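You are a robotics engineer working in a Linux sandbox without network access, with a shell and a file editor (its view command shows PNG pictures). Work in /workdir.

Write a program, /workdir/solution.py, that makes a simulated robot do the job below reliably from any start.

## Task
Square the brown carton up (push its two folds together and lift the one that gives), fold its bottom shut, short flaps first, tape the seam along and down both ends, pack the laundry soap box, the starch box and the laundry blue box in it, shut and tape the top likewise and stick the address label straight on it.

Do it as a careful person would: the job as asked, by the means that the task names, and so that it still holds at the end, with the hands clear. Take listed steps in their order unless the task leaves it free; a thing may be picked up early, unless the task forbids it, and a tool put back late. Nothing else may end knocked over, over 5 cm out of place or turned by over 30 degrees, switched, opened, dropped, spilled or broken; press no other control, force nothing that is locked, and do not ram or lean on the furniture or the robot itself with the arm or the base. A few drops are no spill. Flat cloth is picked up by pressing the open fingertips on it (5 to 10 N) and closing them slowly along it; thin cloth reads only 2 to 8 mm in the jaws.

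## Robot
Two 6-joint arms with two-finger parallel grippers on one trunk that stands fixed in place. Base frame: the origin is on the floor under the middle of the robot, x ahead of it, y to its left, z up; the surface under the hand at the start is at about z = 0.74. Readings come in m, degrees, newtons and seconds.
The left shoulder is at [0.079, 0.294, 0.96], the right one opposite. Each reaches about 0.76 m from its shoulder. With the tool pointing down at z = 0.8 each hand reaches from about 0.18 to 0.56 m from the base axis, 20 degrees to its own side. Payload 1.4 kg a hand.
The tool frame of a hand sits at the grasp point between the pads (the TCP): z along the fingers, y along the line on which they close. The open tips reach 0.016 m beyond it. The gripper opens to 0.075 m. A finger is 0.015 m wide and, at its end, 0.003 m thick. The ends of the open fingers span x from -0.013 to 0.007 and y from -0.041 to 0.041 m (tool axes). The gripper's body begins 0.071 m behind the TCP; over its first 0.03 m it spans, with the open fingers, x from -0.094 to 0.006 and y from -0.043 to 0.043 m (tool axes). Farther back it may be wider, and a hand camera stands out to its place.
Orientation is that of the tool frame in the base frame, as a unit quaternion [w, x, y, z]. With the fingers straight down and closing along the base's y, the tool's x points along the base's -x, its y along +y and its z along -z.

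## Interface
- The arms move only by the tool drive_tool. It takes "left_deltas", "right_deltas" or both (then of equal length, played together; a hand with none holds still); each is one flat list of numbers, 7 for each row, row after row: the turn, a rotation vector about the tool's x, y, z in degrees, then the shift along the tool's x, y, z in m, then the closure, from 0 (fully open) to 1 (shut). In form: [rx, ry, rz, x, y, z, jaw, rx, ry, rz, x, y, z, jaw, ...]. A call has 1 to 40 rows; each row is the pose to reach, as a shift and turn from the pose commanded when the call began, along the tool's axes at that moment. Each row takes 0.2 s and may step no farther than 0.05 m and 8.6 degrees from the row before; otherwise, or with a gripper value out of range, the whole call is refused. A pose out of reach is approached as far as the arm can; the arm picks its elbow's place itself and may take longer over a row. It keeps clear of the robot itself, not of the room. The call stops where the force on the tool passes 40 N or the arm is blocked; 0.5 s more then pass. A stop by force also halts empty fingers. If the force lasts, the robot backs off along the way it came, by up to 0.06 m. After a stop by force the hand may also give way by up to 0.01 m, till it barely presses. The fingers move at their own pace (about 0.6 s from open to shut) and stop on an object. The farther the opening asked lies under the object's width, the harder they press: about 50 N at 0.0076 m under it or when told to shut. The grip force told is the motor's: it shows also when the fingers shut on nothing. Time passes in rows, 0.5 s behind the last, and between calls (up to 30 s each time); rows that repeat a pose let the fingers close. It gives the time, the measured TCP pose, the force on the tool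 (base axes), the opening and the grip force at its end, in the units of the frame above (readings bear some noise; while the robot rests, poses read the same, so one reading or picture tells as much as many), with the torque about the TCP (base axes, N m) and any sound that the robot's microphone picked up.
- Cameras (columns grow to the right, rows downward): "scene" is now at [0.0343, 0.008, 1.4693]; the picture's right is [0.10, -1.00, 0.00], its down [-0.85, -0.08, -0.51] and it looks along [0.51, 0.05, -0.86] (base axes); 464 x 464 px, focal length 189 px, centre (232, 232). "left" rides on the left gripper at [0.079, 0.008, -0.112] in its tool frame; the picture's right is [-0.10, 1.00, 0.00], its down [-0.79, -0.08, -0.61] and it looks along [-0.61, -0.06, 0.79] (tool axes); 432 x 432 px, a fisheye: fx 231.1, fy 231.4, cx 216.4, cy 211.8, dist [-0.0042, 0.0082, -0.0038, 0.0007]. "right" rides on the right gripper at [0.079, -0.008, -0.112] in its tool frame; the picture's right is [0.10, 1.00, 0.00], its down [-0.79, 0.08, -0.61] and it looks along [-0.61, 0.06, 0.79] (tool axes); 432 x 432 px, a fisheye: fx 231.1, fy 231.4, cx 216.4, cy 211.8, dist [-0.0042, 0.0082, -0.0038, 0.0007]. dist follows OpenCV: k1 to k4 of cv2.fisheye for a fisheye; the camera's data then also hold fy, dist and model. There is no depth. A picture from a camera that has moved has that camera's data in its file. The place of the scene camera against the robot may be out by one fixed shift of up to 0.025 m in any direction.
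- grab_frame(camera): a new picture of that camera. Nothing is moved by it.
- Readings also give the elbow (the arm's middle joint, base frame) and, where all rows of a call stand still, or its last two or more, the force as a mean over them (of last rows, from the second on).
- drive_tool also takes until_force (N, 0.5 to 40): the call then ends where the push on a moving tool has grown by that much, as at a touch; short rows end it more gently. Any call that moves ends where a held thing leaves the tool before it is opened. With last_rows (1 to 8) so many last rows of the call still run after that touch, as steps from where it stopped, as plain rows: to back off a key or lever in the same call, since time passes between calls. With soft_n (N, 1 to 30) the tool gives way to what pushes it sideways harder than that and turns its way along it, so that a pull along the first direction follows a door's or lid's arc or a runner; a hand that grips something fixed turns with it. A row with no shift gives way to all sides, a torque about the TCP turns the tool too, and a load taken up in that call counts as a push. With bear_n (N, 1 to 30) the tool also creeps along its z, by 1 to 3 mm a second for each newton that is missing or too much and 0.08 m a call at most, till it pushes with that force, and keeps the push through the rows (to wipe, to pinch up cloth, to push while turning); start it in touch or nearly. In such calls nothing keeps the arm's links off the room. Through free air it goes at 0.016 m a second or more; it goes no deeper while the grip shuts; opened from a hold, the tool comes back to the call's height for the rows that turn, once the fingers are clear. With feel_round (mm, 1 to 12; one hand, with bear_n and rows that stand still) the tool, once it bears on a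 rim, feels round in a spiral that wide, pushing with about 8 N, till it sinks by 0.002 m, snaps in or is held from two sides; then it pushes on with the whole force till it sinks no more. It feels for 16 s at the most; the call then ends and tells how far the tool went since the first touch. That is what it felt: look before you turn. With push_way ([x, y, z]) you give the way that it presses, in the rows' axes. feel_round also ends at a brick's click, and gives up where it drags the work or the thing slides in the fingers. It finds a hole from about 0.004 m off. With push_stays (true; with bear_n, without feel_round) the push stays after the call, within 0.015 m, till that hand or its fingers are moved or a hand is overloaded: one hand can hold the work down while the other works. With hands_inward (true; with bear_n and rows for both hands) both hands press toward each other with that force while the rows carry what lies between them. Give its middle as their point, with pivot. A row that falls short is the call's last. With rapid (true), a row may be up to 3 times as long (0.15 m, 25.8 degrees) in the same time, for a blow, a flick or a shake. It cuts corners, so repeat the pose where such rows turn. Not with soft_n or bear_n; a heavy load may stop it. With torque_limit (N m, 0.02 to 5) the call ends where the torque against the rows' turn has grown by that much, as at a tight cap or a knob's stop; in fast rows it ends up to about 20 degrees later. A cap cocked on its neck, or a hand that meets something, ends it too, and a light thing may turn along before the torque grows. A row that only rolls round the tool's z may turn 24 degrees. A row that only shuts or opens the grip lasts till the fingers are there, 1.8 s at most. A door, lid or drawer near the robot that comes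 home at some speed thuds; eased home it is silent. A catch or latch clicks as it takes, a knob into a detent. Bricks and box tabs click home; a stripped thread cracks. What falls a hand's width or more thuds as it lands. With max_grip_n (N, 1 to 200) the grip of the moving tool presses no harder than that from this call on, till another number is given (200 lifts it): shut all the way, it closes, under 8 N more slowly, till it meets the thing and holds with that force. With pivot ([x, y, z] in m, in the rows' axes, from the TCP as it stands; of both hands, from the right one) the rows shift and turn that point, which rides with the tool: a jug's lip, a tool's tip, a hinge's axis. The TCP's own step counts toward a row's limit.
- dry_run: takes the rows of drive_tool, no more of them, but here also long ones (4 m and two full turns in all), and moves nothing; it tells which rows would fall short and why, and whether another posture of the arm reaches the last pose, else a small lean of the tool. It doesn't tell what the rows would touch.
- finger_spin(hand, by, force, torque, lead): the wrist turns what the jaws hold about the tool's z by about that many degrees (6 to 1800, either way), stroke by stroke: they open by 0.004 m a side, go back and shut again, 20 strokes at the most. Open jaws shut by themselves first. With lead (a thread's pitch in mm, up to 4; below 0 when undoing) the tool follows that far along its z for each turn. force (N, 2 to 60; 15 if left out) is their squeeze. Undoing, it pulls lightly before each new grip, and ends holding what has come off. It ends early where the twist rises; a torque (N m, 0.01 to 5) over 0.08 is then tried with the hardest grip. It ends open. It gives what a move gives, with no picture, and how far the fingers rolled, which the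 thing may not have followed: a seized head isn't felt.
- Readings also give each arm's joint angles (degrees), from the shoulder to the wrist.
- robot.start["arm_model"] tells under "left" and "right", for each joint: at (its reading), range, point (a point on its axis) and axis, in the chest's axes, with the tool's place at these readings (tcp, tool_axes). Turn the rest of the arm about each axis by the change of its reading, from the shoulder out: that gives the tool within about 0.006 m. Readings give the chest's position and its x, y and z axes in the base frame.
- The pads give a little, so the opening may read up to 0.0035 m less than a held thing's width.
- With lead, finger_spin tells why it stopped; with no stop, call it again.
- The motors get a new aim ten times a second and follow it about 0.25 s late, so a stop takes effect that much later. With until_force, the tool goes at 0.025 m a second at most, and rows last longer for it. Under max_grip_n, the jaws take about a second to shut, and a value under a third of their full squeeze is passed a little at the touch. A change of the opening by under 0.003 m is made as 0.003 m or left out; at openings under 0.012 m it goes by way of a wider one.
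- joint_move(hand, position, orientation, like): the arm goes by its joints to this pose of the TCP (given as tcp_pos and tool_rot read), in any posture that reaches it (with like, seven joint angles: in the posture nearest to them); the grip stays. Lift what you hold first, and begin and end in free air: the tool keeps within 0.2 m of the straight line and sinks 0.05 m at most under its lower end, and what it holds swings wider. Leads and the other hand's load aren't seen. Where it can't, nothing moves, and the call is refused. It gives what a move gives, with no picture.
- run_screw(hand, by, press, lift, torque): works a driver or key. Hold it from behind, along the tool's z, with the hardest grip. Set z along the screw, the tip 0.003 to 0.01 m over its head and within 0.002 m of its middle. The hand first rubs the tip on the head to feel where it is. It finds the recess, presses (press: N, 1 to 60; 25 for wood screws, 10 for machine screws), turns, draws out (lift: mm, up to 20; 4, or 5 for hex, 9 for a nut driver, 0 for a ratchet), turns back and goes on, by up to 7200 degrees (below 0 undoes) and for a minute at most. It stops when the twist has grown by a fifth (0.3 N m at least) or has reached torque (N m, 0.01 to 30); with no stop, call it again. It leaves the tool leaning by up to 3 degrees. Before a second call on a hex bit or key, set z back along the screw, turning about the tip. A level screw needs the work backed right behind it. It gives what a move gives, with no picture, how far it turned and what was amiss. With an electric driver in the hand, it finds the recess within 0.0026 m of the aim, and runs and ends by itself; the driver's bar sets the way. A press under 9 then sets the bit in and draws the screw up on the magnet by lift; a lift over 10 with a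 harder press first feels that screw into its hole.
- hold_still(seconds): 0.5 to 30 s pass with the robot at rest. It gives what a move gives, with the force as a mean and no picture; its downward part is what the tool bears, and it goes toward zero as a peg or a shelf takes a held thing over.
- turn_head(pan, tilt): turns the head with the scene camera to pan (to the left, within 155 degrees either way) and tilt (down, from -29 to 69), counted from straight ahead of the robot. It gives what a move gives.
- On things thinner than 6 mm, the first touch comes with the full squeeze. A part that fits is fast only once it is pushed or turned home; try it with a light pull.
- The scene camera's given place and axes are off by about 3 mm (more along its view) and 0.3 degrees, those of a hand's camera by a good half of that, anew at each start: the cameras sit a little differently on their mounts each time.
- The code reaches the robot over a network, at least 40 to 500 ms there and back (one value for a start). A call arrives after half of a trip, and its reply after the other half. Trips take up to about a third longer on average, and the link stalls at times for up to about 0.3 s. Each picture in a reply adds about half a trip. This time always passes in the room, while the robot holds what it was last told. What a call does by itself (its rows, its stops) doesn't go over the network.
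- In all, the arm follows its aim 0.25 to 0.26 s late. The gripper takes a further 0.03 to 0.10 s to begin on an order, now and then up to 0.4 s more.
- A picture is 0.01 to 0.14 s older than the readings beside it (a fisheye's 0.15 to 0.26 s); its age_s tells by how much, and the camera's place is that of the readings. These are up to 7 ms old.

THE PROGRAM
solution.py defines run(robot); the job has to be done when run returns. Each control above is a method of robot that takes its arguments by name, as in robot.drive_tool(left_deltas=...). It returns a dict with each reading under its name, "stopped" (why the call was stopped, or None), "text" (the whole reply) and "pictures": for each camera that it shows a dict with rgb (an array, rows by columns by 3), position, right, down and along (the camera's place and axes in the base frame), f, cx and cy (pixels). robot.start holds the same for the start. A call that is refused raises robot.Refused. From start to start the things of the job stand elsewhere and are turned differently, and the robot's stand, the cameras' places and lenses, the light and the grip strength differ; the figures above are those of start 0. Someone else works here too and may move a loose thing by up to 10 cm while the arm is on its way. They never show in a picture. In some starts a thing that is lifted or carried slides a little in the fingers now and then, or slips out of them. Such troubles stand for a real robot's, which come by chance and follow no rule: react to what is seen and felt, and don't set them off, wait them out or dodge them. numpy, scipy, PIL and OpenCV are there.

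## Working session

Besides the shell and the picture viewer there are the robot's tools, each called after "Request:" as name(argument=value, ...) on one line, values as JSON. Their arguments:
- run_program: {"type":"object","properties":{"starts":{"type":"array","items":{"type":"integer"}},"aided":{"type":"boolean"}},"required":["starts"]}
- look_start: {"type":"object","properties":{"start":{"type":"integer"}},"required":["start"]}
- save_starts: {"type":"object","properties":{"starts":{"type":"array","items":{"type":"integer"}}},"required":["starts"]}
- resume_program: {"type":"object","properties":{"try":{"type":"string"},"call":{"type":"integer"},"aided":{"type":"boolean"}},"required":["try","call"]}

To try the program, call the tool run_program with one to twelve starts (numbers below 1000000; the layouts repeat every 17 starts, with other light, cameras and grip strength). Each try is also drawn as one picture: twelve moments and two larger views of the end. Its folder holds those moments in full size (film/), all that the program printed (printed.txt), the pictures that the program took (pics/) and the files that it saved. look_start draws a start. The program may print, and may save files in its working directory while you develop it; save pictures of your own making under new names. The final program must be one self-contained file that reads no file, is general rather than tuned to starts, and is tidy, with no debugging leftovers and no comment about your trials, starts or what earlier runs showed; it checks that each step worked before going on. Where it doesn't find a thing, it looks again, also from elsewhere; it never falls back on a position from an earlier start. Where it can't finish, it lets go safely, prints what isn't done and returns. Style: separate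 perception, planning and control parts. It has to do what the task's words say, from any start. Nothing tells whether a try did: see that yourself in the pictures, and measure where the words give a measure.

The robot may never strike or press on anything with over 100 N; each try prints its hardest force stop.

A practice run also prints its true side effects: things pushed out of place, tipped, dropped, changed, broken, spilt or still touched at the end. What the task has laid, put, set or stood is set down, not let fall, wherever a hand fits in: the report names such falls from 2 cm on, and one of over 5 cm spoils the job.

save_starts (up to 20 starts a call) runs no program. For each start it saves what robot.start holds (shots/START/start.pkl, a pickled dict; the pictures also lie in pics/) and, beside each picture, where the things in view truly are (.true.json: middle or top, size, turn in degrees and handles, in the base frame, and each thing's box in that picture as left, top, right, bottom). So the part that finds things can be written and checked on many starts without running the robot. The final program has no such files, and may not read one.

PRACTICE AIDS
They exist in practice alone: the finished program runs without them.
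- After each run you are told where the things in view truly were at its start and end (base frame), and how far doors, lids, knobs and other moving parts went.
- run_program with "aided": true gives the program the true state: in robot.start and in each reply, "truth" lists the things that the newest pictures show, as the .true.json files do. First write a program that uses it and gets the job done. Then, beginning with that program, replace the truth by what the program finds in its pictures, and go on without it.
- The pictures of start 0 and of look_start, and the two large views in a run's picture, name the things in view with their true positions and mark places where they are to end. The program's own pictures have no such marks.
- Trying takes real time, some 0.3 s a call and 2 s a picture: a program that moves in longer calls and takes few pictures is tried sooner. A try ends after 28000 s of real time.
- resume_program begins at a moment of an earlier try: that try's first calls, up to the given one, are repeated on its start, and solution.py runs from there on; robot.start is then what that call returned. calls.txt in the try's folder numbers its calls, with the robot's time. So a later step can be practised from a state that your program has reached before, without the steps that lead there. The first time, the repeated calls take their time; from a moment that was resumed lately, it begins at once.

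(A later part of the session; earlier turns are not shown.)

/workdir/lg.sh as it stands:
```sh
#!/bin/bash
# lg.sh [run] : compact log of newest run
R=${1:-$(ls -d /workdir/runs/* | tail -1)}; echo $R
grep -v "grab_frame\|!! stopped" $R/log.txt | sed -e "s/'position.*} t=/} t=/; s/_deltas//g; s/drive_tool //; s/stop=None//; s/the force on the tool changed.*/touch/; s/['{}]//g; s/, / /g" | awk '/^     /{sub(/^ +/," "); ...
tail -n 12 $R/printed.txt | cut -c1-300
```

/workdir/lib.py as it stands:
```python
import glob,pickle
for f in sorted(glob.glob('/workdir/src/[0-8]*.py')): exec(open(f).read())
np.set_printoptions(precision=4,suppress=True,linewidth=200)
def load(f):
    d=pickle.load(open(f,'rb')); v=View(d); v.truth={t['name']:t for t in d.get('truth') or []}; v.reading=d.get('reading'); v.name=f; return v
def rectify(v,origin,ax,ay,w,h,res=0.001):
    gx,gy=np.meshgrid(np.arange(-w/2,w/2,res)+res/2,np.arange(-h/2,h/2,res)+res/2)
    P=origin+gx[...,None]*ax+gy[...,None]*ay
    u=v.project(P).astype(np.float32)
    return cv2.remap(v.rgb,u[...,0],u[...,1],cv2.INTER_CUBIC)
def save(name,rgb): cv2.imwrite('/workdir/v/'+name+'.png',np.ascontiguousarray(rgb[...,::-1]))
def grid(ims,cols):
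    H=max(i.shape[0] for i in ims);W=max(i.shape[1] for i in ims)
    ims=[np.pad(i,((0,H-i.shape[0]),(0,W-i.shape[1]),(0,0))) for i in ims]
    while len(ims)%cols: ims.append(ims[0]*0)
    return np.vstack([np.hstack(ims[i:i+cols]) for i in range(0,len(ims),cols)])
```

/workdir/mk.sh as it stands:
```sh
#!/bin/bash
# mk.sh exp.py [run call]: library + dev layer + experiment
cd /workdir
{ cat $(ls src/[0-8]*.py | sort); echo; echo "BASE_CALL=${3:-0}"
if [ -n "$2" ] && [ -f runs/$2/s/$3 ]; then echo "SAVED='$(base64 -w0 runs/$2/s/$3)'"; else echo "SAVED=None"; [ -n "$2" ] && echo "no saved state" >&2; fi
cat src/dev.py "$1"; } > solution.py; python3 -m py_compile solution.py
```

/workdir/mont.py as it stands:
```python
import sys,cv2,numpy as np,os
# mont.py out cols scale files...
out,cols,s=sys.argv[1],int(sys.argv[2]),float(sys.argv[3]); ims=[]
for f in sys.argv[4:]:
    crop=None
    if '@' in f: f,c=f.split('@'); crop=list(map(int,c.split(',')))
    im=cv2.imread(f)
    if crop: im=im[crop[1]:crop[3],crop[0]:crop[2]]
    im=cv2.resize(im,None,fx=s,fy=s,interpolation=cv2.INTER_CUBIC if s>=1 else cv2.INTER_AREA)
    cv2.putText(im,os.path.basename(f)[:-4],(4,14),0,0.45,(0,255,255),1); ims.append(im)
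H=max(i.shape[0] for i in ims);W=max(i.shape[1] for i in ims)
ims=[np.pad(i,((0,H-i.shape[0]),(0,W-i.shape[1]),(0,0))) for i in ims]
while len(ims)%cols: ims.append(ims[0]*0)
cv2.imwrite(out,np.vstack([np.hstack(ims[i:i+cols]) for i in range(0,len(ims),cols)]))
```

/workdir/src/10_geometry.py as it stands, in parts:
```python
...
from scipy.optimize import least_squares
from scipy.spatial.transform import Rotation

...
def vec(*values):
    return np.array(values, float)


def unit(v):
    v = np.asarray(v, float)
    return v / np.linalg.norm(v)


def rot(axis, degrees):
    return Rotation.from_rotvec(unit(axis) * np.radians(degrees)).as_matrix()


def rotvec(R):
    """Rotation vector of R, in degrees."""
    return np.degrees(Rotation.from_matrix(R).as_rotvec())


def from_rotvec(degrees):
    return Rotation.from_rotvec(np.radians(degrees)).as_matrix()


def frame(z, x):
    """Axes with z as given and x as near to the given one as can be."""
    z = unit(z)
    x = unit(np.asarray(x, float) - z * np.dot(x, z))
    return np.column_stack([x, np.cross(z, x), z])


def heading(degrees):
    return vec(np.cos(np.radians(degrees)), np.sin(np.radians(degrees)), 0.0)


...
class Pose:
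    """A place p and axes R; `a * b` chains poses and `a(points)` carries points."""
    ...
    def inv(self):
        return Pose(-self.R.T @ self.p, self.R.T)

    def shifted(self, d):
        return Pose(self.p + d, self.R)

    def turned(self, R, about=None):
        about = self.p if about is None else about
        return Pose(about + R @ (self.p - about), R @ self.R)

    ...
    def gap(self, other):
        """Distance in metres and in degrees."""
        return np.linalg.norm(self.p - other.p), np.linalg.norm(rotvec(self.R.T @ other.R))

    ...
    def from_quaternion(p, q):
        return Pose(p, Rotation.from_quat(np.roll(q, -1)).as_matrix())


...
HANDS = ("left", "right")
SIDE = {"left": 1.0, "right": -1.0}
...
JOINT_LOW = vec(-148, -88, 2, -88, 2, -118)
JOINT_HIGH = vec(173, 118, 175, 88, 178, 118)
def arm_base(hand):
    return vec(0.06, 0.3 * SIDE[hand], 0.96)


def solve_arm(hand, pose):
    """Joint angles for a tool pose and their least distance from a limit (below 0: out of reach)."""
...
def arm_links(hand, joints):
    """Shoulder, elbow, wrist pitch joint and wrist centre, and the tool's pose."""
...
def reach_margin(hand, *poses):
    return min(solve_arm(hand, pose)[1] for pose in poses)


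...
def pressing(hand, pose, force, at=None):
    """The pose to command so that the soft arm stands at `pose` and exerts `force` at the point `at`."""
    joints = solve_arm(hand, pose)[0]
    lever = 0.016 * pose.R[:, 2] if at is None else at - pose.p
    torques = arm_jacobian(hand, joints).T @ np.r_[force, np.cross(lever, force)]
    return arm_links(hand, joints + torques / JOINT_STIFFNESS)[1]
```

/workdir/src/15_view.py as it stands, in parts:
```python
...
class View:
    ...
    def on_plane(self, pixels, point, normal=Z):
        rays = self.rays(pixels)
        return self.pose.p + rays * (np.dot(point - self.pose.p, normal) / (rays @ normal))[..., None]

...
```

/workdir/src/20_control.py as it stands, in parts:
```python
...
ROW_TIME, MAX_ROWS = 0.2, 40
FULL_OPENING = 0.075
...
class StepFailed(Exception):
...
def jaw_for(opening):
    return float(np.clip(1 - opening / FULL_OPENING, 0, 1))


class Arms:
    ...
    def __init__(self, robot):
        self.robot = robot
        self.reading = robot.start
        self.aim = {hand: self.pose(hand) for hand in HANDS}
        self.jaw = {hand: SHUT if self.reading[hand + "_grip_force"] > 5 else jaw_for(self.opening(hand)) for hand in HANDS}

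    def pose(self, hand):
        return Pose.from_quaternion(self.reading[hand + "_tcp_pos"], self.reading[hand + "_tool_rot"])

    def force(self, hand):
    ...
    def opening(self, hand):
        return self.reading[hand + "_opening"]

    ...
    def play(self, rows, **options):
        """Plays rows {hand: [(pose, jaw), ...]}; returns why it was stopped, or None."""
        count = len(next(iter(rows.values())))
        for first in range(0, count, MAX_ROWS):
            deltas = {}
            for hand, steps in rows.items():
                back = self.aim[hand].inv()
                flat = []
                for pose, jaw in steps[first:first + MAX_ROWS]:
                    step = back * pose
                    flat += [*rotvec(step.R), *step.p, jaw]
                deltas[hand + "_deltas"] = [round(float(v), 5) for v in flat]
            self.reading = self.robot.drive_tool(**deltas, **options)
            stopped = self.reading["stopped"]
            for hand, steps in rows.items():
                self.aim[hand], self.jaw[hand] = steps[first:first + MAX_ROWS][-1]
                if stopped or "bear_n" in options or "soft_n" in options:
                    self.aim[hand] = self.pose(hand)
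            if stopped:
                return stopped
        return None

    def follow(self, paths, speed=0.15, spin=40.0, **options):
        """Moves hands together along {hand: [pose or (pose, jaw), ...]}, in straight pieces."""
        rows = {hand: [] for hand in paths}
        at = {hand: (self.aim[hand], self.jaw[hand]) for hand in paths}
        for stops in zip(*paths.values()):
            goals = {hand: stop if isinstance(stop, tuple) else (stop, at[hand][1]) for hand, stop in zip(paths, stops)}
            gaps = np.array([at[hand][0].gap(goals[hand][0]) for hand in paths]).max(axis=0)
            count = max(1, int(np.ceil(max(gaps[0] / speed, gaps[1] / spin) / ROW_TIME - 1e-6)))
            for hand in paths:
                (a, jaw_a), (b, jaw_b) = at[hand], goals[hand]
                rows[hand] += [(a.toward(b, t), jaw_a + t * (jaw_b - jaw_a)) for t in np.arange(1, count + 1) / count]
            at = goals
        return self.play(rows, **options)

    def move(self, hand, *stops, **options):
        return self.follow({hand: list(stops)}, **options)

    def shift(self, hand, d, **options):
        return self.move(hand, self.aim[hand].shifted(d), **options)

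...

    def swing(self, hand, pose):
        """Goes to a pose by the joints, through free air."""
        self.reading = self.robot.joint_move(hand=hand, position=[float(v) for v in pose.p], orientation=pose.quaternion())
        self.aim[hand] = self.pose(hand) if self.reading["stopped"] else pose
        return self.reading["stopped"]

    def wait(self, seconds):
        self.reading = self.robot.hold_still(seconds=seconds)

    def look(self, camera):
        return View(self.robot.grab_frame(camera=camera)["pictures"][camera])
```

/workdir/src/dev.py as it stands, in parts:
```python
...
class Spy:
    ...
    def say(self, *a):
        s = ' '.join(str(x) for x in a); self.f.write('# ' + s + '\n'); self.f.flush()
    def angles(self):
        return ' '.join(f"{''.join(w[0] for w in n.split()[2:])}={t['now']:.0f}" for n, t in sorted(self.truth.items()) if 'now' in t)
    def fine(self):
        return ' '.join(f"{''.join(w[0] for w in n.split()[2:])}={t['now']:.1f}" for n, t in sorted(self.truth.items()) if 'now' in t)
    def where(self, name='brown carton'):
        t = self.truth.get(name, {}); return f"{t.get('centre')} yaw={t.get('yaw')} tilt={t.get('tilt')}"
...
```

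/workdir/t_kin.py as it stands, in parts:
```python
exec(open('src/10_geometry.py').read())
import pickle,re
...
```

```bash
cd /workdir; python3 - <<'EOF'
s=open('src/10_geometry.py').read()
s+='''

class ArmError:
    """How a hand truly stands against its reading: shifts of the arm's base, its joints and the tool."""

    SPREAD = vec(*[0.012, 0.005, 0.005], *[0.8] * 3, *[0.7, 0.8, 0.8, 2.2, 1.5, 1.8], *[0.002] * 3, *[0.5] * 3)

    def __init__(self, hand, values=None):
        self.hand = hand
        self.values = np.zeros(len(self.SPREAD)) if values is None else values

    def true(self, read):
        base_shift, base_turn, joint_shift, tool_shift, tool_turn = np.split(self.values, [3, 6, 12, 15])
        joints = solve_arm(self.hand, read)[0]
        bent = arm_links(self.hand, joints + joint_shift)[1] * arm_links(self.hand, joints)[1].inv() * read
        tool = bent * Pose(tool_shift, from_rotvec(tool_turn))
        return tool.turned(from_rotvec(base_turn), arm_base(self.hand)).shifted(base_shift)

    def read(self, true):
        read = true
        for _ in range(3):
            read = read * self.true(read).inv() * true
        return read
'''
open('src/10_geometry.py','w').write(s)
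s=open('src/20_control.py').read()
s=s.replace('''        self.aim = {hand: self.pose(hand) for hand in HANDS}
''','''        self.error = {hand: ArmError(hand) for hand in HANDS}
        self.aim = {hand: self.read_pose(hand) for hand in HANDS}
''').replace('''    def pose(self, hand):
        return Pose.from_quaternion(self.reading[hand + "_tcp_pos"], self.reading[hand + "_tool_rot"])
''','''    def read_pose(self, hand):
        return Pose.from_quaternion(self.reading[hand + "_tcp_pos"], self.reading[hand + "_tool_rot"])

    def pose(self, hand):
        """Where the hand stands."""
        return self.error[hand].true(self.read_pose(hand))

    def goal(self, hand):
        """Where the hand was last sent."""
        return self.error[hand].true(self.aim[hand])
''').replace('''self.aim[hand] = self.pose(hand)
''','''self.aim[hand] = self.read_pose(hand)
''').replace('''for hand, stop in zip(paths, stops)}
''','''for hand, stop in zip(paths, stops)}
            goals = {hand: (self.error[hand].read(pose), jaw) for hand, (pose, jaw) in goals.items()}
''').replace("self.aim[hand].shifted(d)","self.goal(hand).shifted(d)").replace('''        self.reading = self.robot.joint_move(''','''        pose = self.error[hand].read(pose)
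        self.reading = self.robot.joint_move(''').replace("self.pose(hand) if self.reading","self.read_pose(hand) if self.reading")
open('src/20_control.py','w').write(s)
EOF
cat > t6.py <<'EOF'
from lib import *
D=pickle.load(open('armerr.pkl','rb'))
for run,R in D.items():
    for h in HANDS:
        rows=[r for r in R if r[0]==h and r[6]>90 and r[7]<0.33]
        def res(x):
            E=ArmError(h,x*ArmError.SPREAD); e=[]
            for r in rows:
                T=E.true(Pose(r[2],r[3])); e+=[*(T.p-r[4])/0.003,*rotvec(T.R@r[5].T)/0.5]
            return np.r_[e,x]
        x=least_squares(res,np.zeros(18)).x
        print(run,h,np.round(np.sqrt((res(x)[:-18].reshape(-1,6)**2).mean(0))*[3,3,3,.5,.5,.5],1),np.round(x*ArmError.SPREAD,4).tolist())
EOF
python3 t6.py
```

```text
runs/006_start0 left [2.  2.  1.3 0.3 0.3 0.3] [0.0154, 0.0009, 0.0015, 0.8532, 0.297, -0.2147, 0.1644, -0.3613, 0.1609, 2.7239, 0.0795, -1.0374, -0.0002, -0.0006, 0.0009, 0.0169, -0.1254, 0.1074]
runs/006_start0 right [3.  3.5 3.2 0.4 0.7 0.5] [-0.0036, 0.0001, 0.0029, 0.3732, 0.0603, -0.8316, -0.6367, 0.028, 0.1129, -0.7261, -1.6167, 3.1362, -0.0014, 0.0019, 0.0027, 0.2626, 0.1264, 0.1504]
runs/006_start12 left [1.7 1.7 1.2 0.2 0.3 0.3] [0.0069, 0.0036, 0.0028, 0.5858, 0.0537, -0.0059, 0.0045, -0.0468, 0.0725, 1.1345, -0.8183, 2.5384, -0.0005, 0.0008, 0.0003, -0.071, 0.075, -0.2347]
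runs/006_start12 right [3.7 4.7 4.4 0.5 0.9 0.6] [-0.0093, 0.0061, 0.0074, 0.4495, 0.125, -0.3236, -0.2478, 0.654, -0.461, -2.5217, 0.4414, -2.6296, 0.0014, -0.0009, 0.0007, -0.1818, -0.1552, -0.1574]
runs/006_start9 left [1.9 2.1 1.3 0.3 0.3 0.4] [0.0187, 0.0018, 0.0031, 0.6852, -0.2521, -1.0089, 0.7725, 0.0386, -0.1818, 2.8764, 2.1704, -0.4843, -0.0009, 0.0007, -0.0003, -0.006, 0.0646, 0.0032]
runs/006_start9 right [1.5 1.1 1.3 0.3 0.3 0.3] [0.0181, 0.0036, -0.0044, 0.9728, -0.9746, -0.5316, -0.407, 0.2077, 0.7354, 4.789, 0.9848, -0.6739, -0.0017, 0.0002, 0.0003, 0.2165, -0.0516, -0.0601]
```

```bash
cd /workdir; cat > exp/common.py <<'EOF'
def cal0(A):
    A.error['left'].values=vec(0.0154, 0.0009, 0.0015, 0.8532, 0.297, -0.2147, 0.1644, -0.3613, 0.1609, 2.7239, 0.0795, -1.0374, -0.0002, -0.0006, 0.0009, 0.0169, -0.1254, 0.1074)
    A.error['right'].values=vec(-0.0036, 0.0001, 0.0029, 0.3732, 0.0603, -0.8316, -0.6367, 0.028, 0.1129, -0.7261, -1.6167, 3.1362, -0.0014, 0.0019, 0.0027, 0.2626, 0.1264, 0.1504)
def tube(S):
    T=S.truth; l,r=vec(*T['brown carton left wall']['centre']),vec(*T['brown carton right wall']['centre'])
    return (l+r)/2, unit(l-r), vec(*T['brown carton back wall']['axis'])
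def hold(h,c,u,phi,a,cam,d=0.104):
    f=unit(np.cross(u,Z)); s=SIDE[h]
    dd=np.cos(np.radians(phi))*f-np.sin(np.radians(phi))*Z
    z=np.cos(np.radians(a))*dd-s*np.sin(np.radians(a))*u
    R=frame(z,-cam*s*u)
    return Pose(c+s*(d+0.007)*u-0.016*z,R)
def turn(S,A,c0,u,h0,h1,c1=None,p0=20,p1=108,F=6,off=0*Z,par=None):
    par=par or {'left':(58,-1),'right':(50,1)}
    c1=vec(*(c0 if c1 is None else c1)[:2],0.74+h1); jaw=jaw_for(0.04)
    H=lambda h,c,phi,out=0: hold(h,c,u,phi,*par[h],d=0.104+out)
    P=lambda h,c,phi: pressing(h,H(h,c,phi),-SIDE[h]*F*u)
    for h in HANDS: A.swing(h,H(h,c0+off+0.14*Z,60,0.06))
    A.follow({h:[(H(h,c0+off+0.04*Z,p0+10,0.025),jaw),H(h,c0+off,p0,0.02)] for h in HANDS},speed=0.1)
    for h in HANDS: A.look(h)
    A.follow({h:[H(h,c0+off,p0),P(h,c0+off,p0)] for h in HANDS},speed=0.04); S.say(S.angles(),tube(S))
    A.look('scene')
    path=[]; r=np.hypot(h0,h1)
    for t in np.linspace(0,1,10):
        a=np.radians(90*t); c=c0+(c1-c0)*t; c[2]=0.74+h0*np.cos(a)+h1*np.sin(a)+0.02
        path.append((c+rot(u,90*t)@off,p0+(p1-p0)*t))
    path.append((c1+rot(u,90)@off,p1))
    S.say('margins',[[int(reach_margin(h,P(h,*s))) for s in path] for h in HANDS])
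    A.follow({h:[P(h,*s) for s in path[:-1]] for h in HANDS},speed=0.08,spin=25); S.say(S.angles(),tube(S)); A.look('scene')
    A.follow({h:[P(h,*path[-1])] for h in HANDS},speed=0.04,spin=25); S.say(S.angles(),tube(S))
    A.follow({h:[H(h,*path[-1]),H(h,*path[-1],0.03),H(h,path[-1][0]+0.15*Z,80,0.08)] for h in HANDS},speed=0.08); A.look('scene'); S.say(S.angles(),tube(S))
EOF
sed -i 's#cat src/dev.py "$1"#cat src/dev.py exp/common.py "$1"#' mk.sh
cat > exp/e11.py <<'EOF'
def main(S,A,K):
    L,R0=K['L'],K['R0']; d=vec(-0.03,-0.09,0)
    def arc(th,F):
        t=np.radians(th); at=vec(0,0.14*(1-np.cos(t)),0.14*np.sin(t))
        return pressing('right',R0.shifted(at-0.003*Y+d),F)
    A.follow({h:[A.goal(h).shifted(d)] for h in HANDS},speed=0.06); S.say(S.fine(),S.where())
    A.move('right',arc(92,vec(0,3,-8)),speed=0.04,spin=10); S.say(S.fine(),S.where())
    L=L.shifted(d)
    A.move('left',L.shifted(vec(0,0.01,0.01)),L.shifted(vec(0,0.04,0.07)),L.shifted(vec(-0.05,0.15,0.2)),speed=0.08); S.say(S.fine(),S.where())
    A.move('right',*[arc(th,F) for th,F in ((100,vec(0,2,-8)),(110,vec(0,1,-7)),(120,vec(0,0,-6)),(130,vec(0,0,-5)),(136,vec(0,0,-4)))],speed=0.06,spin=10); S.say(S.fine(),S.where())
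    A.move('right',*[arc(th,vec(0,0,-2)) for th in (130,120,110,100)],arc(90,0*Z),arc(90,0*Z).shifted(vec(0,-0.05,0.05)),speed=0.06); A.look('scene'); S.say(S.fine(),S.where())
    cal0(A)
    c,u,ax=tube(S); u=unit(u*[1,1,0])
    turn(S,A,c,u,0.074,0.119,off=0.01*Z)
EOF
./mk.sh exp/e11.py 010_start0 42
```

```text
(no output)
```

Request:
resume_program(try="010_start0", call=42, aided=true)

```text
start 0: the program crashed; ended at 65 s after 8 calls; force stops 1, the hardest at 40 N; side effects: none; picture: runs/013_start0/film.png
truly, at the start (base frame, m): brown carton middle [0.445, -0.088, 0.742], turned -88.0 degrees; laundry soap box middle [0.358, 0.17, 0.755], turned -145.0 degrees; brown carton inside top [0.403, -0.09, 0.813], turned -88.0 degrees; starch box middle [0.535, 0.088, 0.758], turned -168.0 degrees; laundry blue box middle [0.346, 0.267, 0.757], turned 44.0 degrees; address label middle [0.499, 0.217, 0.815], turned -71.0 degrees; brown carton left bottom flap middle [0.364, -0.061, 0.748], turned to 0.0 degrees (shut 90.0, open 0.0); label feeder middle [0.523, 0.225, 0.777], turned -71.0 degrees; brown carton front bottom flap middle [0.361, -0.092, 0.742], turned to 0.0 degrees (shut 90.0, open 0.0); brown carton left wall middle [0.444, -0.058, 0.748], turned to 2.0 degrees (shut 90.0, open 0.0); brown carton back bottom flap middle [0.366, -0.231, 0.751], turned to 0.0 degrees (shut 90.0, open 0.0); brown carton back wall middle [0.45, -0.228, 0.751], turned to 178.0 degrees (shut 90.0, open 0.0); brown carton left top flap middle [0.524, -0.055, 0.748], turned to 0.0 degrees (shut 90.0, open 0.0); brown carton front top flap middle [0.529, -0.085, 0.742], turned to 0.0 degrees (shut 90.0, open 0.0); brown carton back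 top flap middle [0.534, -0.225, 0.751], turned to 0.0 degrees (shut 90.0, open 0.0)
truly, at the end (base frame, m): laundry soap box middle [0.358, 0.17, 0.755], turned -145.0 degrees; brown carton inside top [0.389, -0.16, 0.813], turned -81.0 degrees; starch box middle [0.535, 0.088, 0.758], turned -168.0 degrees; laundry blue box middle [0.346, 0.267, 0.757], turned 44.0 degrees; address label middle [0.499, 0.217, 0.815], turned -71.0 degrees; brown carton back bottom flap middle [0.365, -0.277, 0.831], turned to 0.0 degrees (shut 90.0, open 0.0); brown carton back wall middle [0.448, -0.263, 0.831], turned to 142.6 degrees (shut 90.0, open 0.0); brown carton right bottom flap middle [0.376, -0.321, 0.785], turned to -0.0 degrees (shut 90.0, open 0.0); brown carton right wall middle [0.455, -0.309, 0.785], turned to 37.4 degrees (shut 90.0, open 0.0); brown carton left wall middle [0.423, -0.109, 0.788], turned to 37.4 degrees (shut 90.0, open 0.0); brown carton left bottom flap middle [0.345, -0.121, 0.788], turned to 0.0 degrees (shut 90.0, open 0.0); brown carton back top flap middle [0.531, -0.25, 0.831], turned to 0.0 degrees (shut 90.0, open 0.0); brown carton left top flap middle [0.502, -0.096, 0.788], turned to 0.0 degrees (shut 90.0, open 0.0); brown carton right top flap middle [0.534, -0.296, 0.785], turned to -0.0 degrees (shut 90.0, open 0.0); blue tape gun middle [0.489, -0.453, 0.769], turned 5.0 degrees; brown carton front bottom flap middle [0.348, -0.167, 0.742], turned to 0.2 degrees (shut 90.0, open 0.0)
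truly, parts that move: brown carton left bottom flap turns from 90 (shut) to 0 (open) degrees: 0 at the start, 0 to 0 on the way, 0 at the end; brown carton front bottom flap turns from 90 (shut) to 0 (open) degrees: 0 at the start, 0 to 0.2 on the way, 0.2 at the end; brown carton left wall turns from 90 (shut) to 0 (open) degrees: 2 at the start, 2 to 93.8 on the way, 37.4 at the end; brown carton back bottom flap turns from 90 (shut) to 0 (open) degrees: 0 at the start, 0 to 0 on the way, 0 at the end; brown carton back wall turns from 90 (shut) to 0 (open) degrees: 178 at the start, 86.2 to 178 on the way, 142.6 at the end; brown carton left top flap turns from 90 (shut) to 0 (open) degrees: 0 at the start, 0 to 0 on the way, 0 at the end; brown carton front top flap turns from 90 (shut) to 0 (open) degrees: 0 at the start, 0 to 0.2 on the way, 0.2 at the end; brown carton back top flap turns from 90 (shut) to 0 (open) degrees: 0 at the start, 0 to 0 on the way, 0 at the end
Traceback (most recent call last):
  File "solution.py", line 419, in run
    try: main(S, A, S.keep)
         ~~~~^^^^^^^^^^^^^^
  File "solution.py", line 465, in main
    turn(S,A,c,u,0.074,0.119,off=0.01*Z)
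    ~~~~^^^^^^^^^^^^^^^^^^^^^^^^^^^^^^^^
  File "solution.py", line 438, in turn
    for h in HANDS: A.swing(h,H(h,c0+off+0.14*Z,60,0.06))
                    ~~~~~~~^^^^^^^^^^^^^^^^^^^^^^^^^^^^^^
  File "solution.py", line 347, in swing
    self.reading = self.robot.joint_move(hand=hand, position=[float(v) for v in pose.p], orientation=pose.quaternion())
                   ~~~~~~~~~~~~~~~~~~~~~^^^^^^^^^^^^^^^^^^^^^^^^^^^^^^^^^^^^^^^^^^^^^^^^^^^^^^^^^^^^^^^^^^^^^^^^^^^^^^^
  File "solution.py", line 390, in call
    rep = getattr(self.r, name)(**kw)
Refused: it found no way there; nothing moved
```

```bash
cd /workdir; ./lg.sh; R=$(ls -d runs/* | tail -1); python3 mont.py v/a.png 4 1.8 $(for f in $R/k/*scene.png; do echo $f@150,110,390,330; done)
```

```text
/workdir/runs/013_start0

43 left: 8 right: 8 t=46.9 stop=stopped in row 3 (left hand): the force on the tool passed its limit at 40 N (the readings are from after the stop); the commanded pose is now the measured one L p=[0.4161 0.0099 0.7632] F=[1.6 0.9 2.1] o=0.0 R p=[0.4249 -0.1988
# bbf=0.0 btf=0.0 bw=88.4 fbf=0.1 ftf=0.2 lbf=0.0 ltf=0.0 lw=91.6 rbf=-0.0 rtf=-0.0 rw=91.6 [0.445 -0.094 0.742] yaw=-88.0 tilt=0
44 right: 12 t=50.0  R p=[0.3955 -0.2839 0.8875] F=[0.0 0.6 -0.6] o=0.0 !! stops so far: 1 the hardest at 40 N
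# bbf=0.0 btf=0.0 bw=139.0 fbf=0.2 ftf=0.2 lbf=0.0 ltf=0.0 lw=41.0 rbf=-0.0 rtf=-0.0 rw=41.0 [0.438 -0.094 0.742] yaw=-92.0 tilt=0
45 left: 23 t=55.5  L p=[0.3392 0.0731 0.9632] F=[1.6 -1.2 -2.1] o=0.0 !! stops so far: 1 the hardest at 40 N
# bbf=0.0 btf=0.0 bw=142.6 fbf=0.2 ftf=0.2 lbf=0.0 ltf=0.0 lw=37.4 rbf=-0.0 rtf=-0.0 rw=37.4 [0.431 -0.154 0.742] yaw=-81.0 tilt=0
46 right: 11 t=58.5  R p=[0.3972 -0.1904 0.8485] F=[-0.4 0.2 1.3] o=0.0 !! stops so far: 1 the hardest at 40 N
# bbf=0.0 btf=0.0 bw=142.6 fbf=0.2 ftf=0.2 lbf=0.0 ltf=0.0 lw=37.4 rbf=-0.0 rtf=-0.0 rw=37.4 [0.431 -0.154 0.742] yaw=-81.0 tilt=0
47 right: 19 t=63.0  R p=[0.4004 -0.3378 0.9449] F=[-3.9 2.8 -1.0] o=0.0 !! stops so far: 1 the hardest at 40 N
# bbf=0.0 btf=0.0 bw=142.6 fbf=0.2 ftf=0.2 lbf=0.0 ltf=0.0 lw=37.4 rbf=-0.0 rtf=-0.0 rw=37.4 [0.431 -0.154 0.742] yaw=-81.0 tilt=0
49 joint_move hand: left  t=64.8  L p=[0.3972 -0.0306 0.9579] F=[-0.3 0.0 1.9] o=0.0 !! stops so far: 1 the hardest at 40 N
                    ~~~~~~~^^^^^^^^^^^^^^^^^^^^^^^^^^^^^^
  File "solution.py", line 347, in swing
    self.reading = self.robot.joint_move(hand=hand, position=[float(v) for v in pose.p], orientation=pose.quaternion())
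                   ~~~~~~~~~~~~~~~~~~~~~^^^^^^^^^^^^^^^^^^^^^^^^^^^^^^^^^^^^^^^^^^^^^^^^^^^^^^^^^^^^^^^^^^^^^^^^^^^^^^^
  File "solution.py", line 390, in call
    rep = getattr(self.r, name)(**kw)
           ~~~~~~~~~~~~^^
Refused: it found no way there; nothing moved
```

View /workdir/v/a.png

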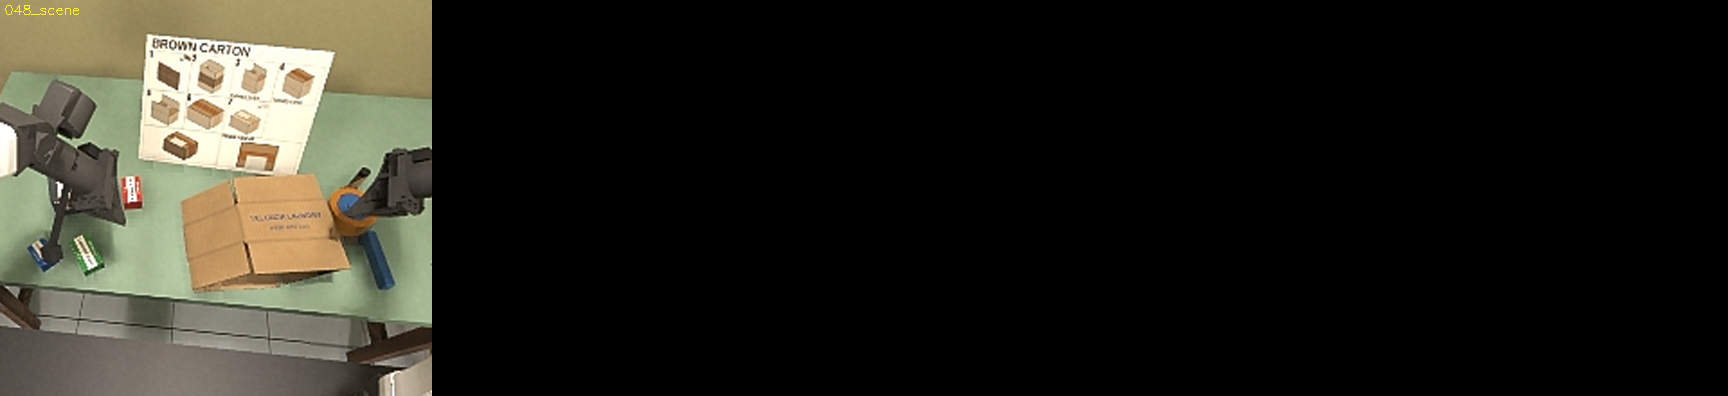

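```bash
cd /workdir; python3 - <<'EOF'
from lib import *
v=load('runs/012_start0/k/058_right.pkl'); T=Pose.from_quaternion(v.reading['right_tcp_pos'],v.reading['right_tool_rot'])
for n,p in dict(tipL=(193,218),tipR=(346,231),midL=(125,280),bulgeL=(78,345),bulgeR=(440,355),innerL=(184,350),railL=(128,410),railR=(388,425)).items():
    q=T.inv()(v.on_plane(vec(*p)/1.25,T(vec(0.006,0,0)),T.R[:,0])); print(n,np.round(q,3))
# side views of the hands in scene pictures
ims=[]
for f,h in (('runs/013_start0/k/048_scene.pkl','left'),('runs/010_start0/k/045_scene.pkl','right'),('runs/012_start0/k/075_scene.pkl','right'),('runs/010_start0/k/033_scene.pkl','left')):
    v=load(f); T=Pose.from_quaternion(v.reading[h+'_tcp_pos'],v.reading[h+'_tool_rot'])
    ims.append(rectify(v,T(vec(-0.02,0,-0.11)),T.R[:,0],T.R[:,2],0.3,0.36,0.00075))
    print(np.round(T.inv()(v.pose.p),2))
save('a',grid([(255*(i/255.)**0.6).astype(np.uint8) for i in ims],4))
EOF
```

```text
tipL [ 0.006 -0.04   0.015]
tipR [0.006 0.04  0.015]
midL [ 0.006 -0.057 -0.036]
bulgeL [ 0.006 -0.062 -0.068]
bulgeR [ 0.006  0.06  -0.064]
innerL [ 0.006 -0.026 -0.064]
railL [ 0.006 -0.038 -0.086]
railR [ 0.006  0.032 -0.087]
[ 0.16 -0.38 -0.43]
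[ 0.19  0.59 -0.38]
[ 0.32  0.41 -0.47]
[ 0.19 -0.45 -0.63]
```

View /workdir/v/a.png

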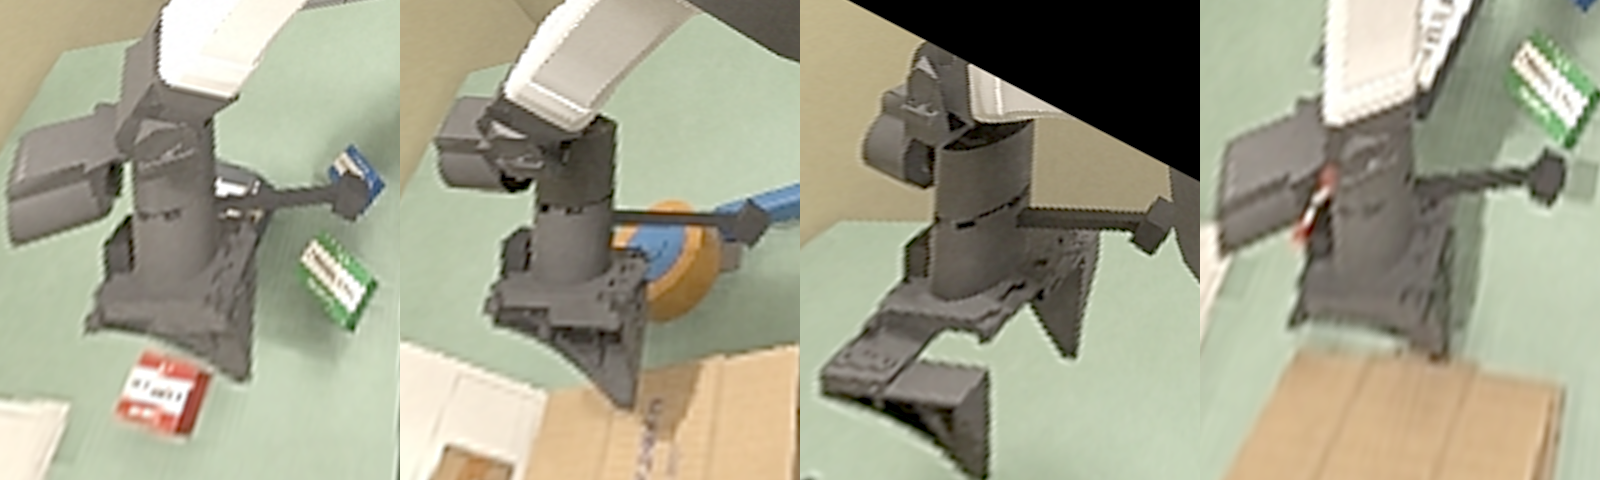

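```bash
cd /workdir; cat > src/12_things.py <<'EOF'


# ============================================================================
# Shapes of the things
# ============================================================================

TABLE_Z = 0.74


class Block:
    """An oblong with its middle and axes at `pose`."""

    def __init__(self, pose, size):
        self.pose = pose
        self.half = np.asarray(size, float) / 2

    def distance(self, points):
        q = np.abs((points - self.pose.p) @ self.pose.R) - self.half
        return np.linalg.norm(np.maximum(q, 0), axis=-1) + np.minimum(q.max(axis=-1), 0)


LENGTH, WIDTH, HEIGHT = 0.200, 0.140, 0.096   # between the creases
CARD, FLAP = 0.004, 0.072
BOTTOM, TOP = -1, 1
LEFT, BACK, RIGHT, FRONT = range(4)
SHORT_WALLS, LONG_WALLS = (LEFT, RIGHT), (BACK, FRONT)


class Carton:
    """The carton's frame has x to its left wall, y to its back wall and z to its top.

    `square` is the angle by which it is opened (90: square); a flap's angle is 90 when it is shut.
    """

    def __init__(self, pose, square=90.0):
        self.pose = pose
        self.square = square
        self.flaps = {(end, wall): 0.0 for end in (BOTTOM, TOP) for wall in range(4)}

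    def wall(self, wall):
        """A wall's middle, with x along it, y to the inside and z to the carton's top; and its length."""
        long_side, short_side = LENGTH * X, WIDTH * heading(180 - self.square)
        along = (short_side, -long_side, -short_side, long_side)[wall]
        middle = (long_side, short_side, -long_side, -short_side)[wall] / 2
        R = frame(Z, along)
        return self.pose * Pose(middle - CARD / 2 * R[:, 1], R), np.linalg.norm(along)

    def hinge(self, end, wall):
        """A flap's hinge, with x along it, y to the inside and z the way that the open flap stands."""
        pose, _ = self.wall(wall)
        rise = HEIGHT / 2 - (CARD if wall in SHORT_WALLS else 0)
        return pose * Pose(end * rise * Z, np.diag([end, 1, end]))

    def flap(self, end, wall):
        pose = self.hinge(end, wall) * Pose(R=rot(X, -self.flaps[end, wall])) * Pose(FLAP / 2 * Z)
        return Block(pose, (self.wall(wall)[1] - 0.006, CARD, FLAP))

    def blocks(self):
        walls = [Block(pose, (length, CARD, HEIGHT - 2 * CARD * (wall in SHORT_WALLS)))
                 for wall in range(4) for pose, length in [self.wall(wall)]]
        return walls + [self.flap(*key) for key in self.flaps]
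EOF
cat > src/30_planning.py <<'EOF'


# ============================================================================
# Planning
# ============================================================================

def hand_balls(opening):
    """Balls (x, y, z, radius in tool axes) that cover a hand; those of the fingertips come first."""
    balls = []
    for t in np.linspace(0, 1, 7):
        thickness = 0.003 + 0.021 * t
        for x in np.linspace(0.007 - thickness / 2, -0.013 - 0.075 * t + thickness / 2, 2 + int(3.5 * t)):
            balls += [(x, side * (opening + thickness) / 2, 0.0145 - 0.078 * t, thickness / 2 + 0.001) for side in (-1, 1)]
    balls += [(x, y, -0.083, 0.014) for x in np.linspace(-0.082, -0.006, 4) for y in np.linspace(-0.032, 0.032, 4)]
    balls += [(-0.044, 0, z, 0.033) for z in np.linspace(-0.11, -0.19, 4)]
    balls += [(x, 0, -0.12, 0.010) for x in (0.0, 0.02, 0.04, 0.06)] + [(0.086, 0, -0.121, 0.024)]
    return np.array(balls)


def carried(pose, balls):
    return np.column_stack([pose(balls[:, :3]), balls[:, 3]])


def arm_balls(hand, joints, on_tool):
    """Balls that cover an arm, with the balls `on_tool` riding on its tool."""
    (shoulder, elbow, knuckle, wrist), tool = arm_links(hand, joints)
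    motor = wrist + 0.06 * np.cross(unit(wrist - knuckle), np.cross(Z, heading(-SIDE[hand] * joints[0])))
    links = [np.linspace([*(shoulder + elbow) / 2, 0.045], [*elbow, 0.05], 3), np.linspace([*elbow, 0.04], [*knuckle, 0.04], 7),
             [[*motor, 0.04], [*(motor + knuckle) / 2, 0.035]]]
    return np.vstack([carried(tool, on_tool), *links])


def clearance(balls, blocks=(), others=None):
    """Least gap between the balls and the blocks or other balls."""
    gaps = [np.min(block.distance(balls[:, :3]) - balls[:, 3]) for block in blocks]
    if others is not None:
        gaps.append(np.min(cdist(balls[:, :3], others[:, :3]) - balls[:, 3:] - others[:, 3]))
    return float(min(gaps, default=1.0))


def joint_line(a, b, step=4.0):
    return np.linspace(a, b, 2 + int(np.abs(b - a).max() / step))


def find_way(start, goal, gap_at, wanted=0.03):
    """Joint postures from start to goal that keep `wanted` clear, or as clear as the ends are."""
    ends = [(start, gap_at(start)), (goal, gap_at(goal))]

    def clear(a, b):
        line = joint_line(a, b)
        for joints in line[np.argsort(np.abs(np.linspace(-1, 1, len(line))))]:
            needed = min([wanted] + [gap - 0.003 + 0.001 * np.abs(joints - end).max() for end, gap in ends])
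            if gap_at(joints) < needed:
                return False
        return True

    if clear(start, goal):
        return [start, goal]
    random = np.random.default_rng(0)
    trees = [[[start]], [[goal]]]
    for attempt in range(400):
        own, other = trees[attempt % 2], trees[1 - attempt % 2]
        branch = own[random.integers(len(own))]
        toward = (other[0][0] - branch[-1]) * random.uniform(0, 0.6)
        via = branch[-1] + toward + random.normal(vec(0, -10, -8, 0, 0, 0), min(8 + attempt / 6, 30))
        via = np.clip(via, JOINT_LOW + 5, JOINT_HIGH - 5)
        if not clear(branch[-1], via):
            continue
        own.append(branch + [via])
        nearest = min(other, key=lambda way: np.abs(way[-1] - via).max())
        for rest in (other[0], nearest):
            if clear(via, rest[-1]):
                way = own[-1] + rest[::-1]
                return way[::-1] if attempt % 2 else way
    return None
EOF
sed -i 's/^from scipy.spatial.transform/from scipy.spatial.distance import cdist\nfrom scipy.spatial.transform/' src/10_geometry.py
python3 - <<'EOF'
s=open('/workdir/src/20_control.py').read()
i=s.index('    def swing('); j=s.index('    def wait(')
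s=s[:i]+'''    def balls(self, hand):
        return arm_balls(hand, solve_arm(hand, self.pose(hand))[0], hand_balls(self.opening(hand)))

    def travel(self, hand, pose, blocks, jaw=None, load=None, speed=0.22):
        """Takes a hand to a pose through free air, clear of the blocks and of the other arm."""
        jaw = self.jaw[hand] if jaw is None else jaw
        on_tool = np.vstack([hand_balls(self.opening(hand)), hand_balls(FULL_OPENING * (1 - jaw)) if load is None else load])
        other = self.balls(HANDS[hand == "left"])
        (start, _), (goal, margin) = solve_arm(hand, self.goal(hand)), solve_arm(hand, pose)
        way = margin > 0 and find_way(start, goal, lambda joints: clearance(arm_balls(hand, joints, on_tool), blocks, other))
        if not way:
            raise StepFailed(f"the {hand} hand finds no clear way")
        postures = np.vstack([joint_line(a, b, 2.0)[1:] for a, b in zip(way, way[1:])])
        poses = [self.goal(hand)] + [arm_links(hand, joints)[1] for joints in postures]
        steps = np.array([a.gap(b) for a, b in zip(poses, poses[1:])])
        elapsed = np.r_[0, np.cumsum(np.maximum(steps[:, 0] / speed, steps[:, 1] / 38.0))]
        progress = np.linspace(0, 1, 2 + int(elapsed[-1] / ROW_TIME))[1:]
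        places = np.interp(progress * elapsed[-1], elapsed, np.arange(len(poses)))
        rows = [poses[min(int(at), len(poses) - 2)].toward(poses[min(int(at) + 1, len(poses) - 1)], at - min(int(at), len(poses) - 2)) for at in places]
        rows = [(self.error[hand].read(row), self.jaw[hand] + t * (jaw - self.jaw[hand])) for row, t in zip(rows, progress)]
        return self.play({hand: rows})

'''+s[j:]
open('/workdir/src/20_control.py','w').write(s)
s=open('/workdir/exp/common.py').read()
s=s.replace("for h in HANDS: A.swing(h,H(h,c0+off+0.14*Z,60,0.06))","""for h in HANDS: A.travel(h,H(h,c0+off+0.04*Z,p0+10,0.04),room(S)+[Block(Pose(c0,frame(Z,u)),(0.21,2*h1,2*h0))],jaw)""")
s=s.replace("(H(h,c0+off+0.04*Z,p0+10,0.025),jaw),","").replace("H(h,path[-1][0]+0.15*Z,80,0.08)","H(h,path[-1][0]+0.06*Z,80,0.08)")
s+='''def room(S,skip=()):
    B=[Block(Pose((0.6,0,0.64)),(0.7,2,0.2)),Block(Pose((0,0,1.0)),(0.14,0.2,1.2)),Block(Pose((0.72,-0.18,0.87)),(0.16,0.44,0.27))]
    for n,t in S.truth.items():
        if 'size' in t and 'centre' in t and 'carton' not in n and 'leaflet' not in n and n not in skip: B.append(Block(Pose(t['centre'],rot(Z,t['yaw'])),t['size']))
    return B
'''
open('/workdir/exp/common.py','w').write(s)
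s=open('/workdir/exp/e11.py').read()
s=s.replace("    A.follow({h:[A.goal(h).shifted(d)] for h in HANDS},speed=0.06)","    A.shift('left',0.012*Z); A.follow({h:[A.goal(h).shifted(d)] for h in HANDS},speed=0.06)").replace("L=L.shifted(d)","L=L.shifted(d+0.012*Z)")
open('/workdir/exp/e11.py','w').write(s)
EOF
./mk.sh exp/e11.py 010_start0 42
```

```text
(no output)
```

Request:
resume_program(try="010_start0", call=42, aided=true)

```text
start 0: the program ran to its end; ended at 82 s after 19 calls; force stops 0; side effects: none; picture: runs/014_start0/film.png
truly, at the start (base frame, m): brown carton middle [0.445, -0.088, 0.742], turned -88.0 degrees; laundry soap box middle [0.358, 0.17, 0.755], turned -145.0 degrees; brown carton inside top [0.403, -0.09, 0.813], turned -88.0 degrees; starch box middle [0.535, 0.088, 0.758], turned -168.0 degrees; laundry blue box middle [0.346, 0.267, 0.757], turned 44.0 degrees; address label middle [0.499, 0.217, 0.815], turned -71.0 degrees; brown carton left bottom flap middle [0.364, -0.061, 0.748], turned to 0.0 degrees (shut 90.0, open 0.0); label feeder middle [0.523, 0.225, 0.777], turned -71.0 degrees; brown carton front bottom flap middle [0.361, -0.092, 0.742], turned to 0.0 degrees (shut 90.0, open 0.0); brown carton left wall middle [0.444, -0.058, 0.748], turned to 2.0 degrees (shut 90.0, open 0.0); brown carton back bottom flap middle [0.366, -0.231, 0.751], turned to 0.0 degrees (shut 90.0, open 0.0); brown carton back wall middle [0.45, -0.228, 0.751], turned to 178.0 degrees (shut 90.0, open 0.0); brown carton left top flap middle [0.524, -0.055, 0.748], turned to 0.0 degrees (shut 90.0, open 0.0); brown carton front top flap middle [0.529, -0.085, 0.742], turned to 0.0 degrees (shut 90.0, open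 0.0); brown carton back top flap middle [0.534, -0.225, 0.751], turned to 0.0 degrees (shut 90.0, open 0.0)
truly, at the end (base frame, m): brown carton middle [0.406, -0.155, 0.742], turned -88.0 degrees; laundry soap box middle [0.358, 0.17, 0.755], turned -145.0 degrees; starch box middle [0.535, 0.088, 0.758], turned -168.0 degrees; laundry blue box middle [0.346, 0.267, 0.757], turned 44.0 degrees; address label middle [0.499, 0.217, 0.815], turned -71.0 degrees; brown carton left wall middle [0.402, -0.071, 0.812], turned to 75.8 degrees (shut 90.0, open 0.0); brown carton left top flap middle [0.482, -0.067, 0.812], turned to 0.0 degrees (shut 90.0, open 0.0); brown carton right wall middle [0.411, -0.274, 0.811], turned to 75.8 degrees (shut 90.0, open 0.0); brown carton right top flap middle [0.491, -0.271, 0.811], turned to -0.0 degrees (shut 90.0, open 0.0); brown carton left bottom flap middle [0.322, -0.074, 0.812], turned to 0.0 degrees (shut 90.0, open 0.0); brown carton right bottom flap middle [0.331, -0.278, 0.811], turned to -0.0 degrees (shut 90.0, open 0.0); brown carton back wall middle [0.407, -0.19, 0.881], turned to 104.2 degrees (shut 90.0, open 0.0); brown carton back top flap middle [0.491, -0.186, 0.881], turned to 0.0 degrees (shut 90.0, open 0.0); blue tape gun middle [0.489, -0.453, 0.769], turned 5.0 degrees; brown carton back bottom flap middle [0.323, -0.193, 0.881], turned to 0.0 degrees (shut 90.0, open 0.0); brown carton front top flap middle [0.49, -0.152, 0.742], turned to 1.1 degrees (shut 90.0, open 0.0)
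truly, parts that move: brown carton left bottom flap turns from 90 (shut) to 0 (open) degrees: 0 at the start, 0 to 0 on the way, 0 at the end; brown carton front bottom flap turns from 90 (shut) to 0 (open) degrees: 0 at the start, 0 to 0.7 on the way, 0.7 at the end; brown carton left wall turns from 90 (shut) to 0 (open) degrees: 2 at the start, 2 to 135 on the way, 75.8 at the end; brown carton back bottom flap turns from 90 (shut) to 0 (open) degrees: 0 at the start, 0 to 0 on the way, 0 at the end; brown carton back wall turns from 90 (shut) to 0 (open) degrees: 178 at the start, 45 to 178 on the way, 104.2 at the end; brown carton left top flap turns from 90 (shut) to 0 (open) degrees: 0 at the start, 0 to 0 on the way, 0 at the end; brown carton front top flap turns from 90 (shut) to 0 (open) degrees: 0 at the start, 0 to 1.1 on the way, 1.1 at the end; brown carton back top flap turns from 90 (shut) to 0 (open) degrees: 0 at the start, 0 to 0 on the way, 0 at the end
```

```bash
cd /workdir; ./lg.sh | grep -v "^[0-9]* \(left\|right\): [0-9]* t=[0-9.]*  [LR] "; R=$(ls -d runs/* | tail -1); python3 mont.py v/a.png 4 1.6 $(for f in $R/k/*scene.png; do echo $f@150,110,400,330; done)
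```

```text
/workdir/runs/014_start0

44 left: 8 right: 8 t=49.0  L p=[0.3865 -0.0763 0.7727] F=[-2.4 5.1 0.0] o=0.0 R p=[0.398 -0.2786 0.8937] F=[-0.1 -1.0 -0.1] o=0.0
# bbf=0.0 btf=0.0 bw=84.5 fbf=0.1 ftf=0.2 lbf=0.0 ltf=0.0 lw=95.5 rbf=-0.0 rtf=-0.0 rw=95.5 [0.418 -0.177 0.746] yaw=-88.0 tilt=2
# bbf=0.0 btf=0.0 bw=84.5 fbf=0.1 ftf=0.2 lbf=0.0 ltf=0.0 lw=95.5 rbf=-0.0 rtf=-0.0 rw=95.5 [0.418 -0.178 0.746] yaw=-88.0 tilt=2
# bbf=0.0 btf=0.0 bw=86.9 fbf=0.1 ftf=0.2 lbf=0.0 ltf=0.0 lw=93.1 rbf=-0.0 rtf=-0.0 rw=93.1 [0.418 -0.177 0.742] yaw=-88.0 tilt=0
# bbf=0.0 btf=0.0 bw=45.0 fbf=0.1 ftf=0.2 lbf=0.0 ltf=0.0 lw=135.0 rbf=-0.0 rtf=-0.0 rw=135.0 [0.418 -0.176 0.742] yaw=-88.0 tilt=0
# bbf=0.0 btf=0.0 bw=101.6 fbf=0.1 ftf=0.2 lbf=0.0 ltf=0.0 lw=78.4 rbf=-0.0 rtf=-0.0 rw=78.4 [0.418 -0.176 0.742] yaw=-88.0 tilt=0
52 left: 3 right: 3 t=71.0  L p=[0.3947 -0.0465 0.8439] F=[-0.7 0.7 1.8] o=0.0403 R p=[0.4152 -0.3261 0.8162] F=[-0.3 -0.4 1.1] o=0.0403 !! left hand out of reach approached as far as the arm can: row 3 (row 3: joint 4 at its end (1 is at the shoulder); short 
55 left: 6 right: 6 t=73.8  L p=[0.3924 -0.0728 0.8486] F=[0.3 2.8 -0.6] o=0.0399 R p=[0.4131 -0.3025 0.8184] F=[1.0 -2.9 -0.1] o=0.0403
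# bbf=0 btf=0 bw=94 fbf=0 ftf=0 lbf=0 ltf=0 lw=86 rbf=-0 rtf=-0 rw=86 (array([ 0.418  -0.187   0.8135]) array([-0.049   0.9988  0.0049]) array([-1.   -0.05  0.  ]))
# margins [[7 23 38 49 55 54 49 44 38 33 33] [10 15 20 25 30 22 12 4 -3 -10 -7]]
57 left: 20 right: 20 t=78.6  L p=[0.4243 -0.0789 0.924] F=[-4.4 1.4 0.0] o=0.0403 R p=[0.4296 -0.2974 0.9118] F=[-0.1 0.5 0.7] o=0.0403 !! right hand out of reach approached as far as the arm can: row 18 (row 18: joint 4 at its end (1 is at the shoulder); sho
# bbf=0 btf=0 bw=103 fbf=1 ftf=1 lbf=0 ltf=0 lw=77 rbf=-0 rtf=-0 rw=77 (array([ 0.4065 -0.171   0.8115]) array([-0.0441  0.999   0.0049]) array([-1.   -0.04  0.  ]))
59 left: 3 right: 3 t=80.2  L p=[0.4257 -0.0789 0.9044] F=[-1.8 1.1 1.6] o=0.0403 R p=[0.4326 -0.2968 0.8929] F=[-0.5 0.3 0.2] o=0.0403
# bbf=0 btf=0 bw=104 fbf=1 ftf=1 lbf=0 ltf=0 lw=76 rbf=-0 rtf=-0 rw=76 (array([ 0.4065 -0.1725  0.8115]) array([-0.0443  0.999   0.0049]) array([-1.   -0.04  0.  ]))
60 left: 9 right: 9 t=81.6  L p=[0.4258 -0.039 0.8918] F=[4.3 -2.4 -1.1] o=0.0403 R p=[0.4358 -0.3288 0.8855] F=[-0.2 0.6 0.1] o=0.0403 !! right hand out of reach approached as far as the arm can: row 3 (row 3: joint 4 at its end (1 is at the shoulder); short 
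# bbf=0 btf=0 bw=104 fbf=1 ftf=1 lbf=0 ltf=0 lw=76 rbf=-0 rtf=-0 rw=76 (array([ 0.4065 -0.1725  0.8115]) array([-0.0443  0.999   0.0049]) array([-1.   -0.04  0.  ]))
```

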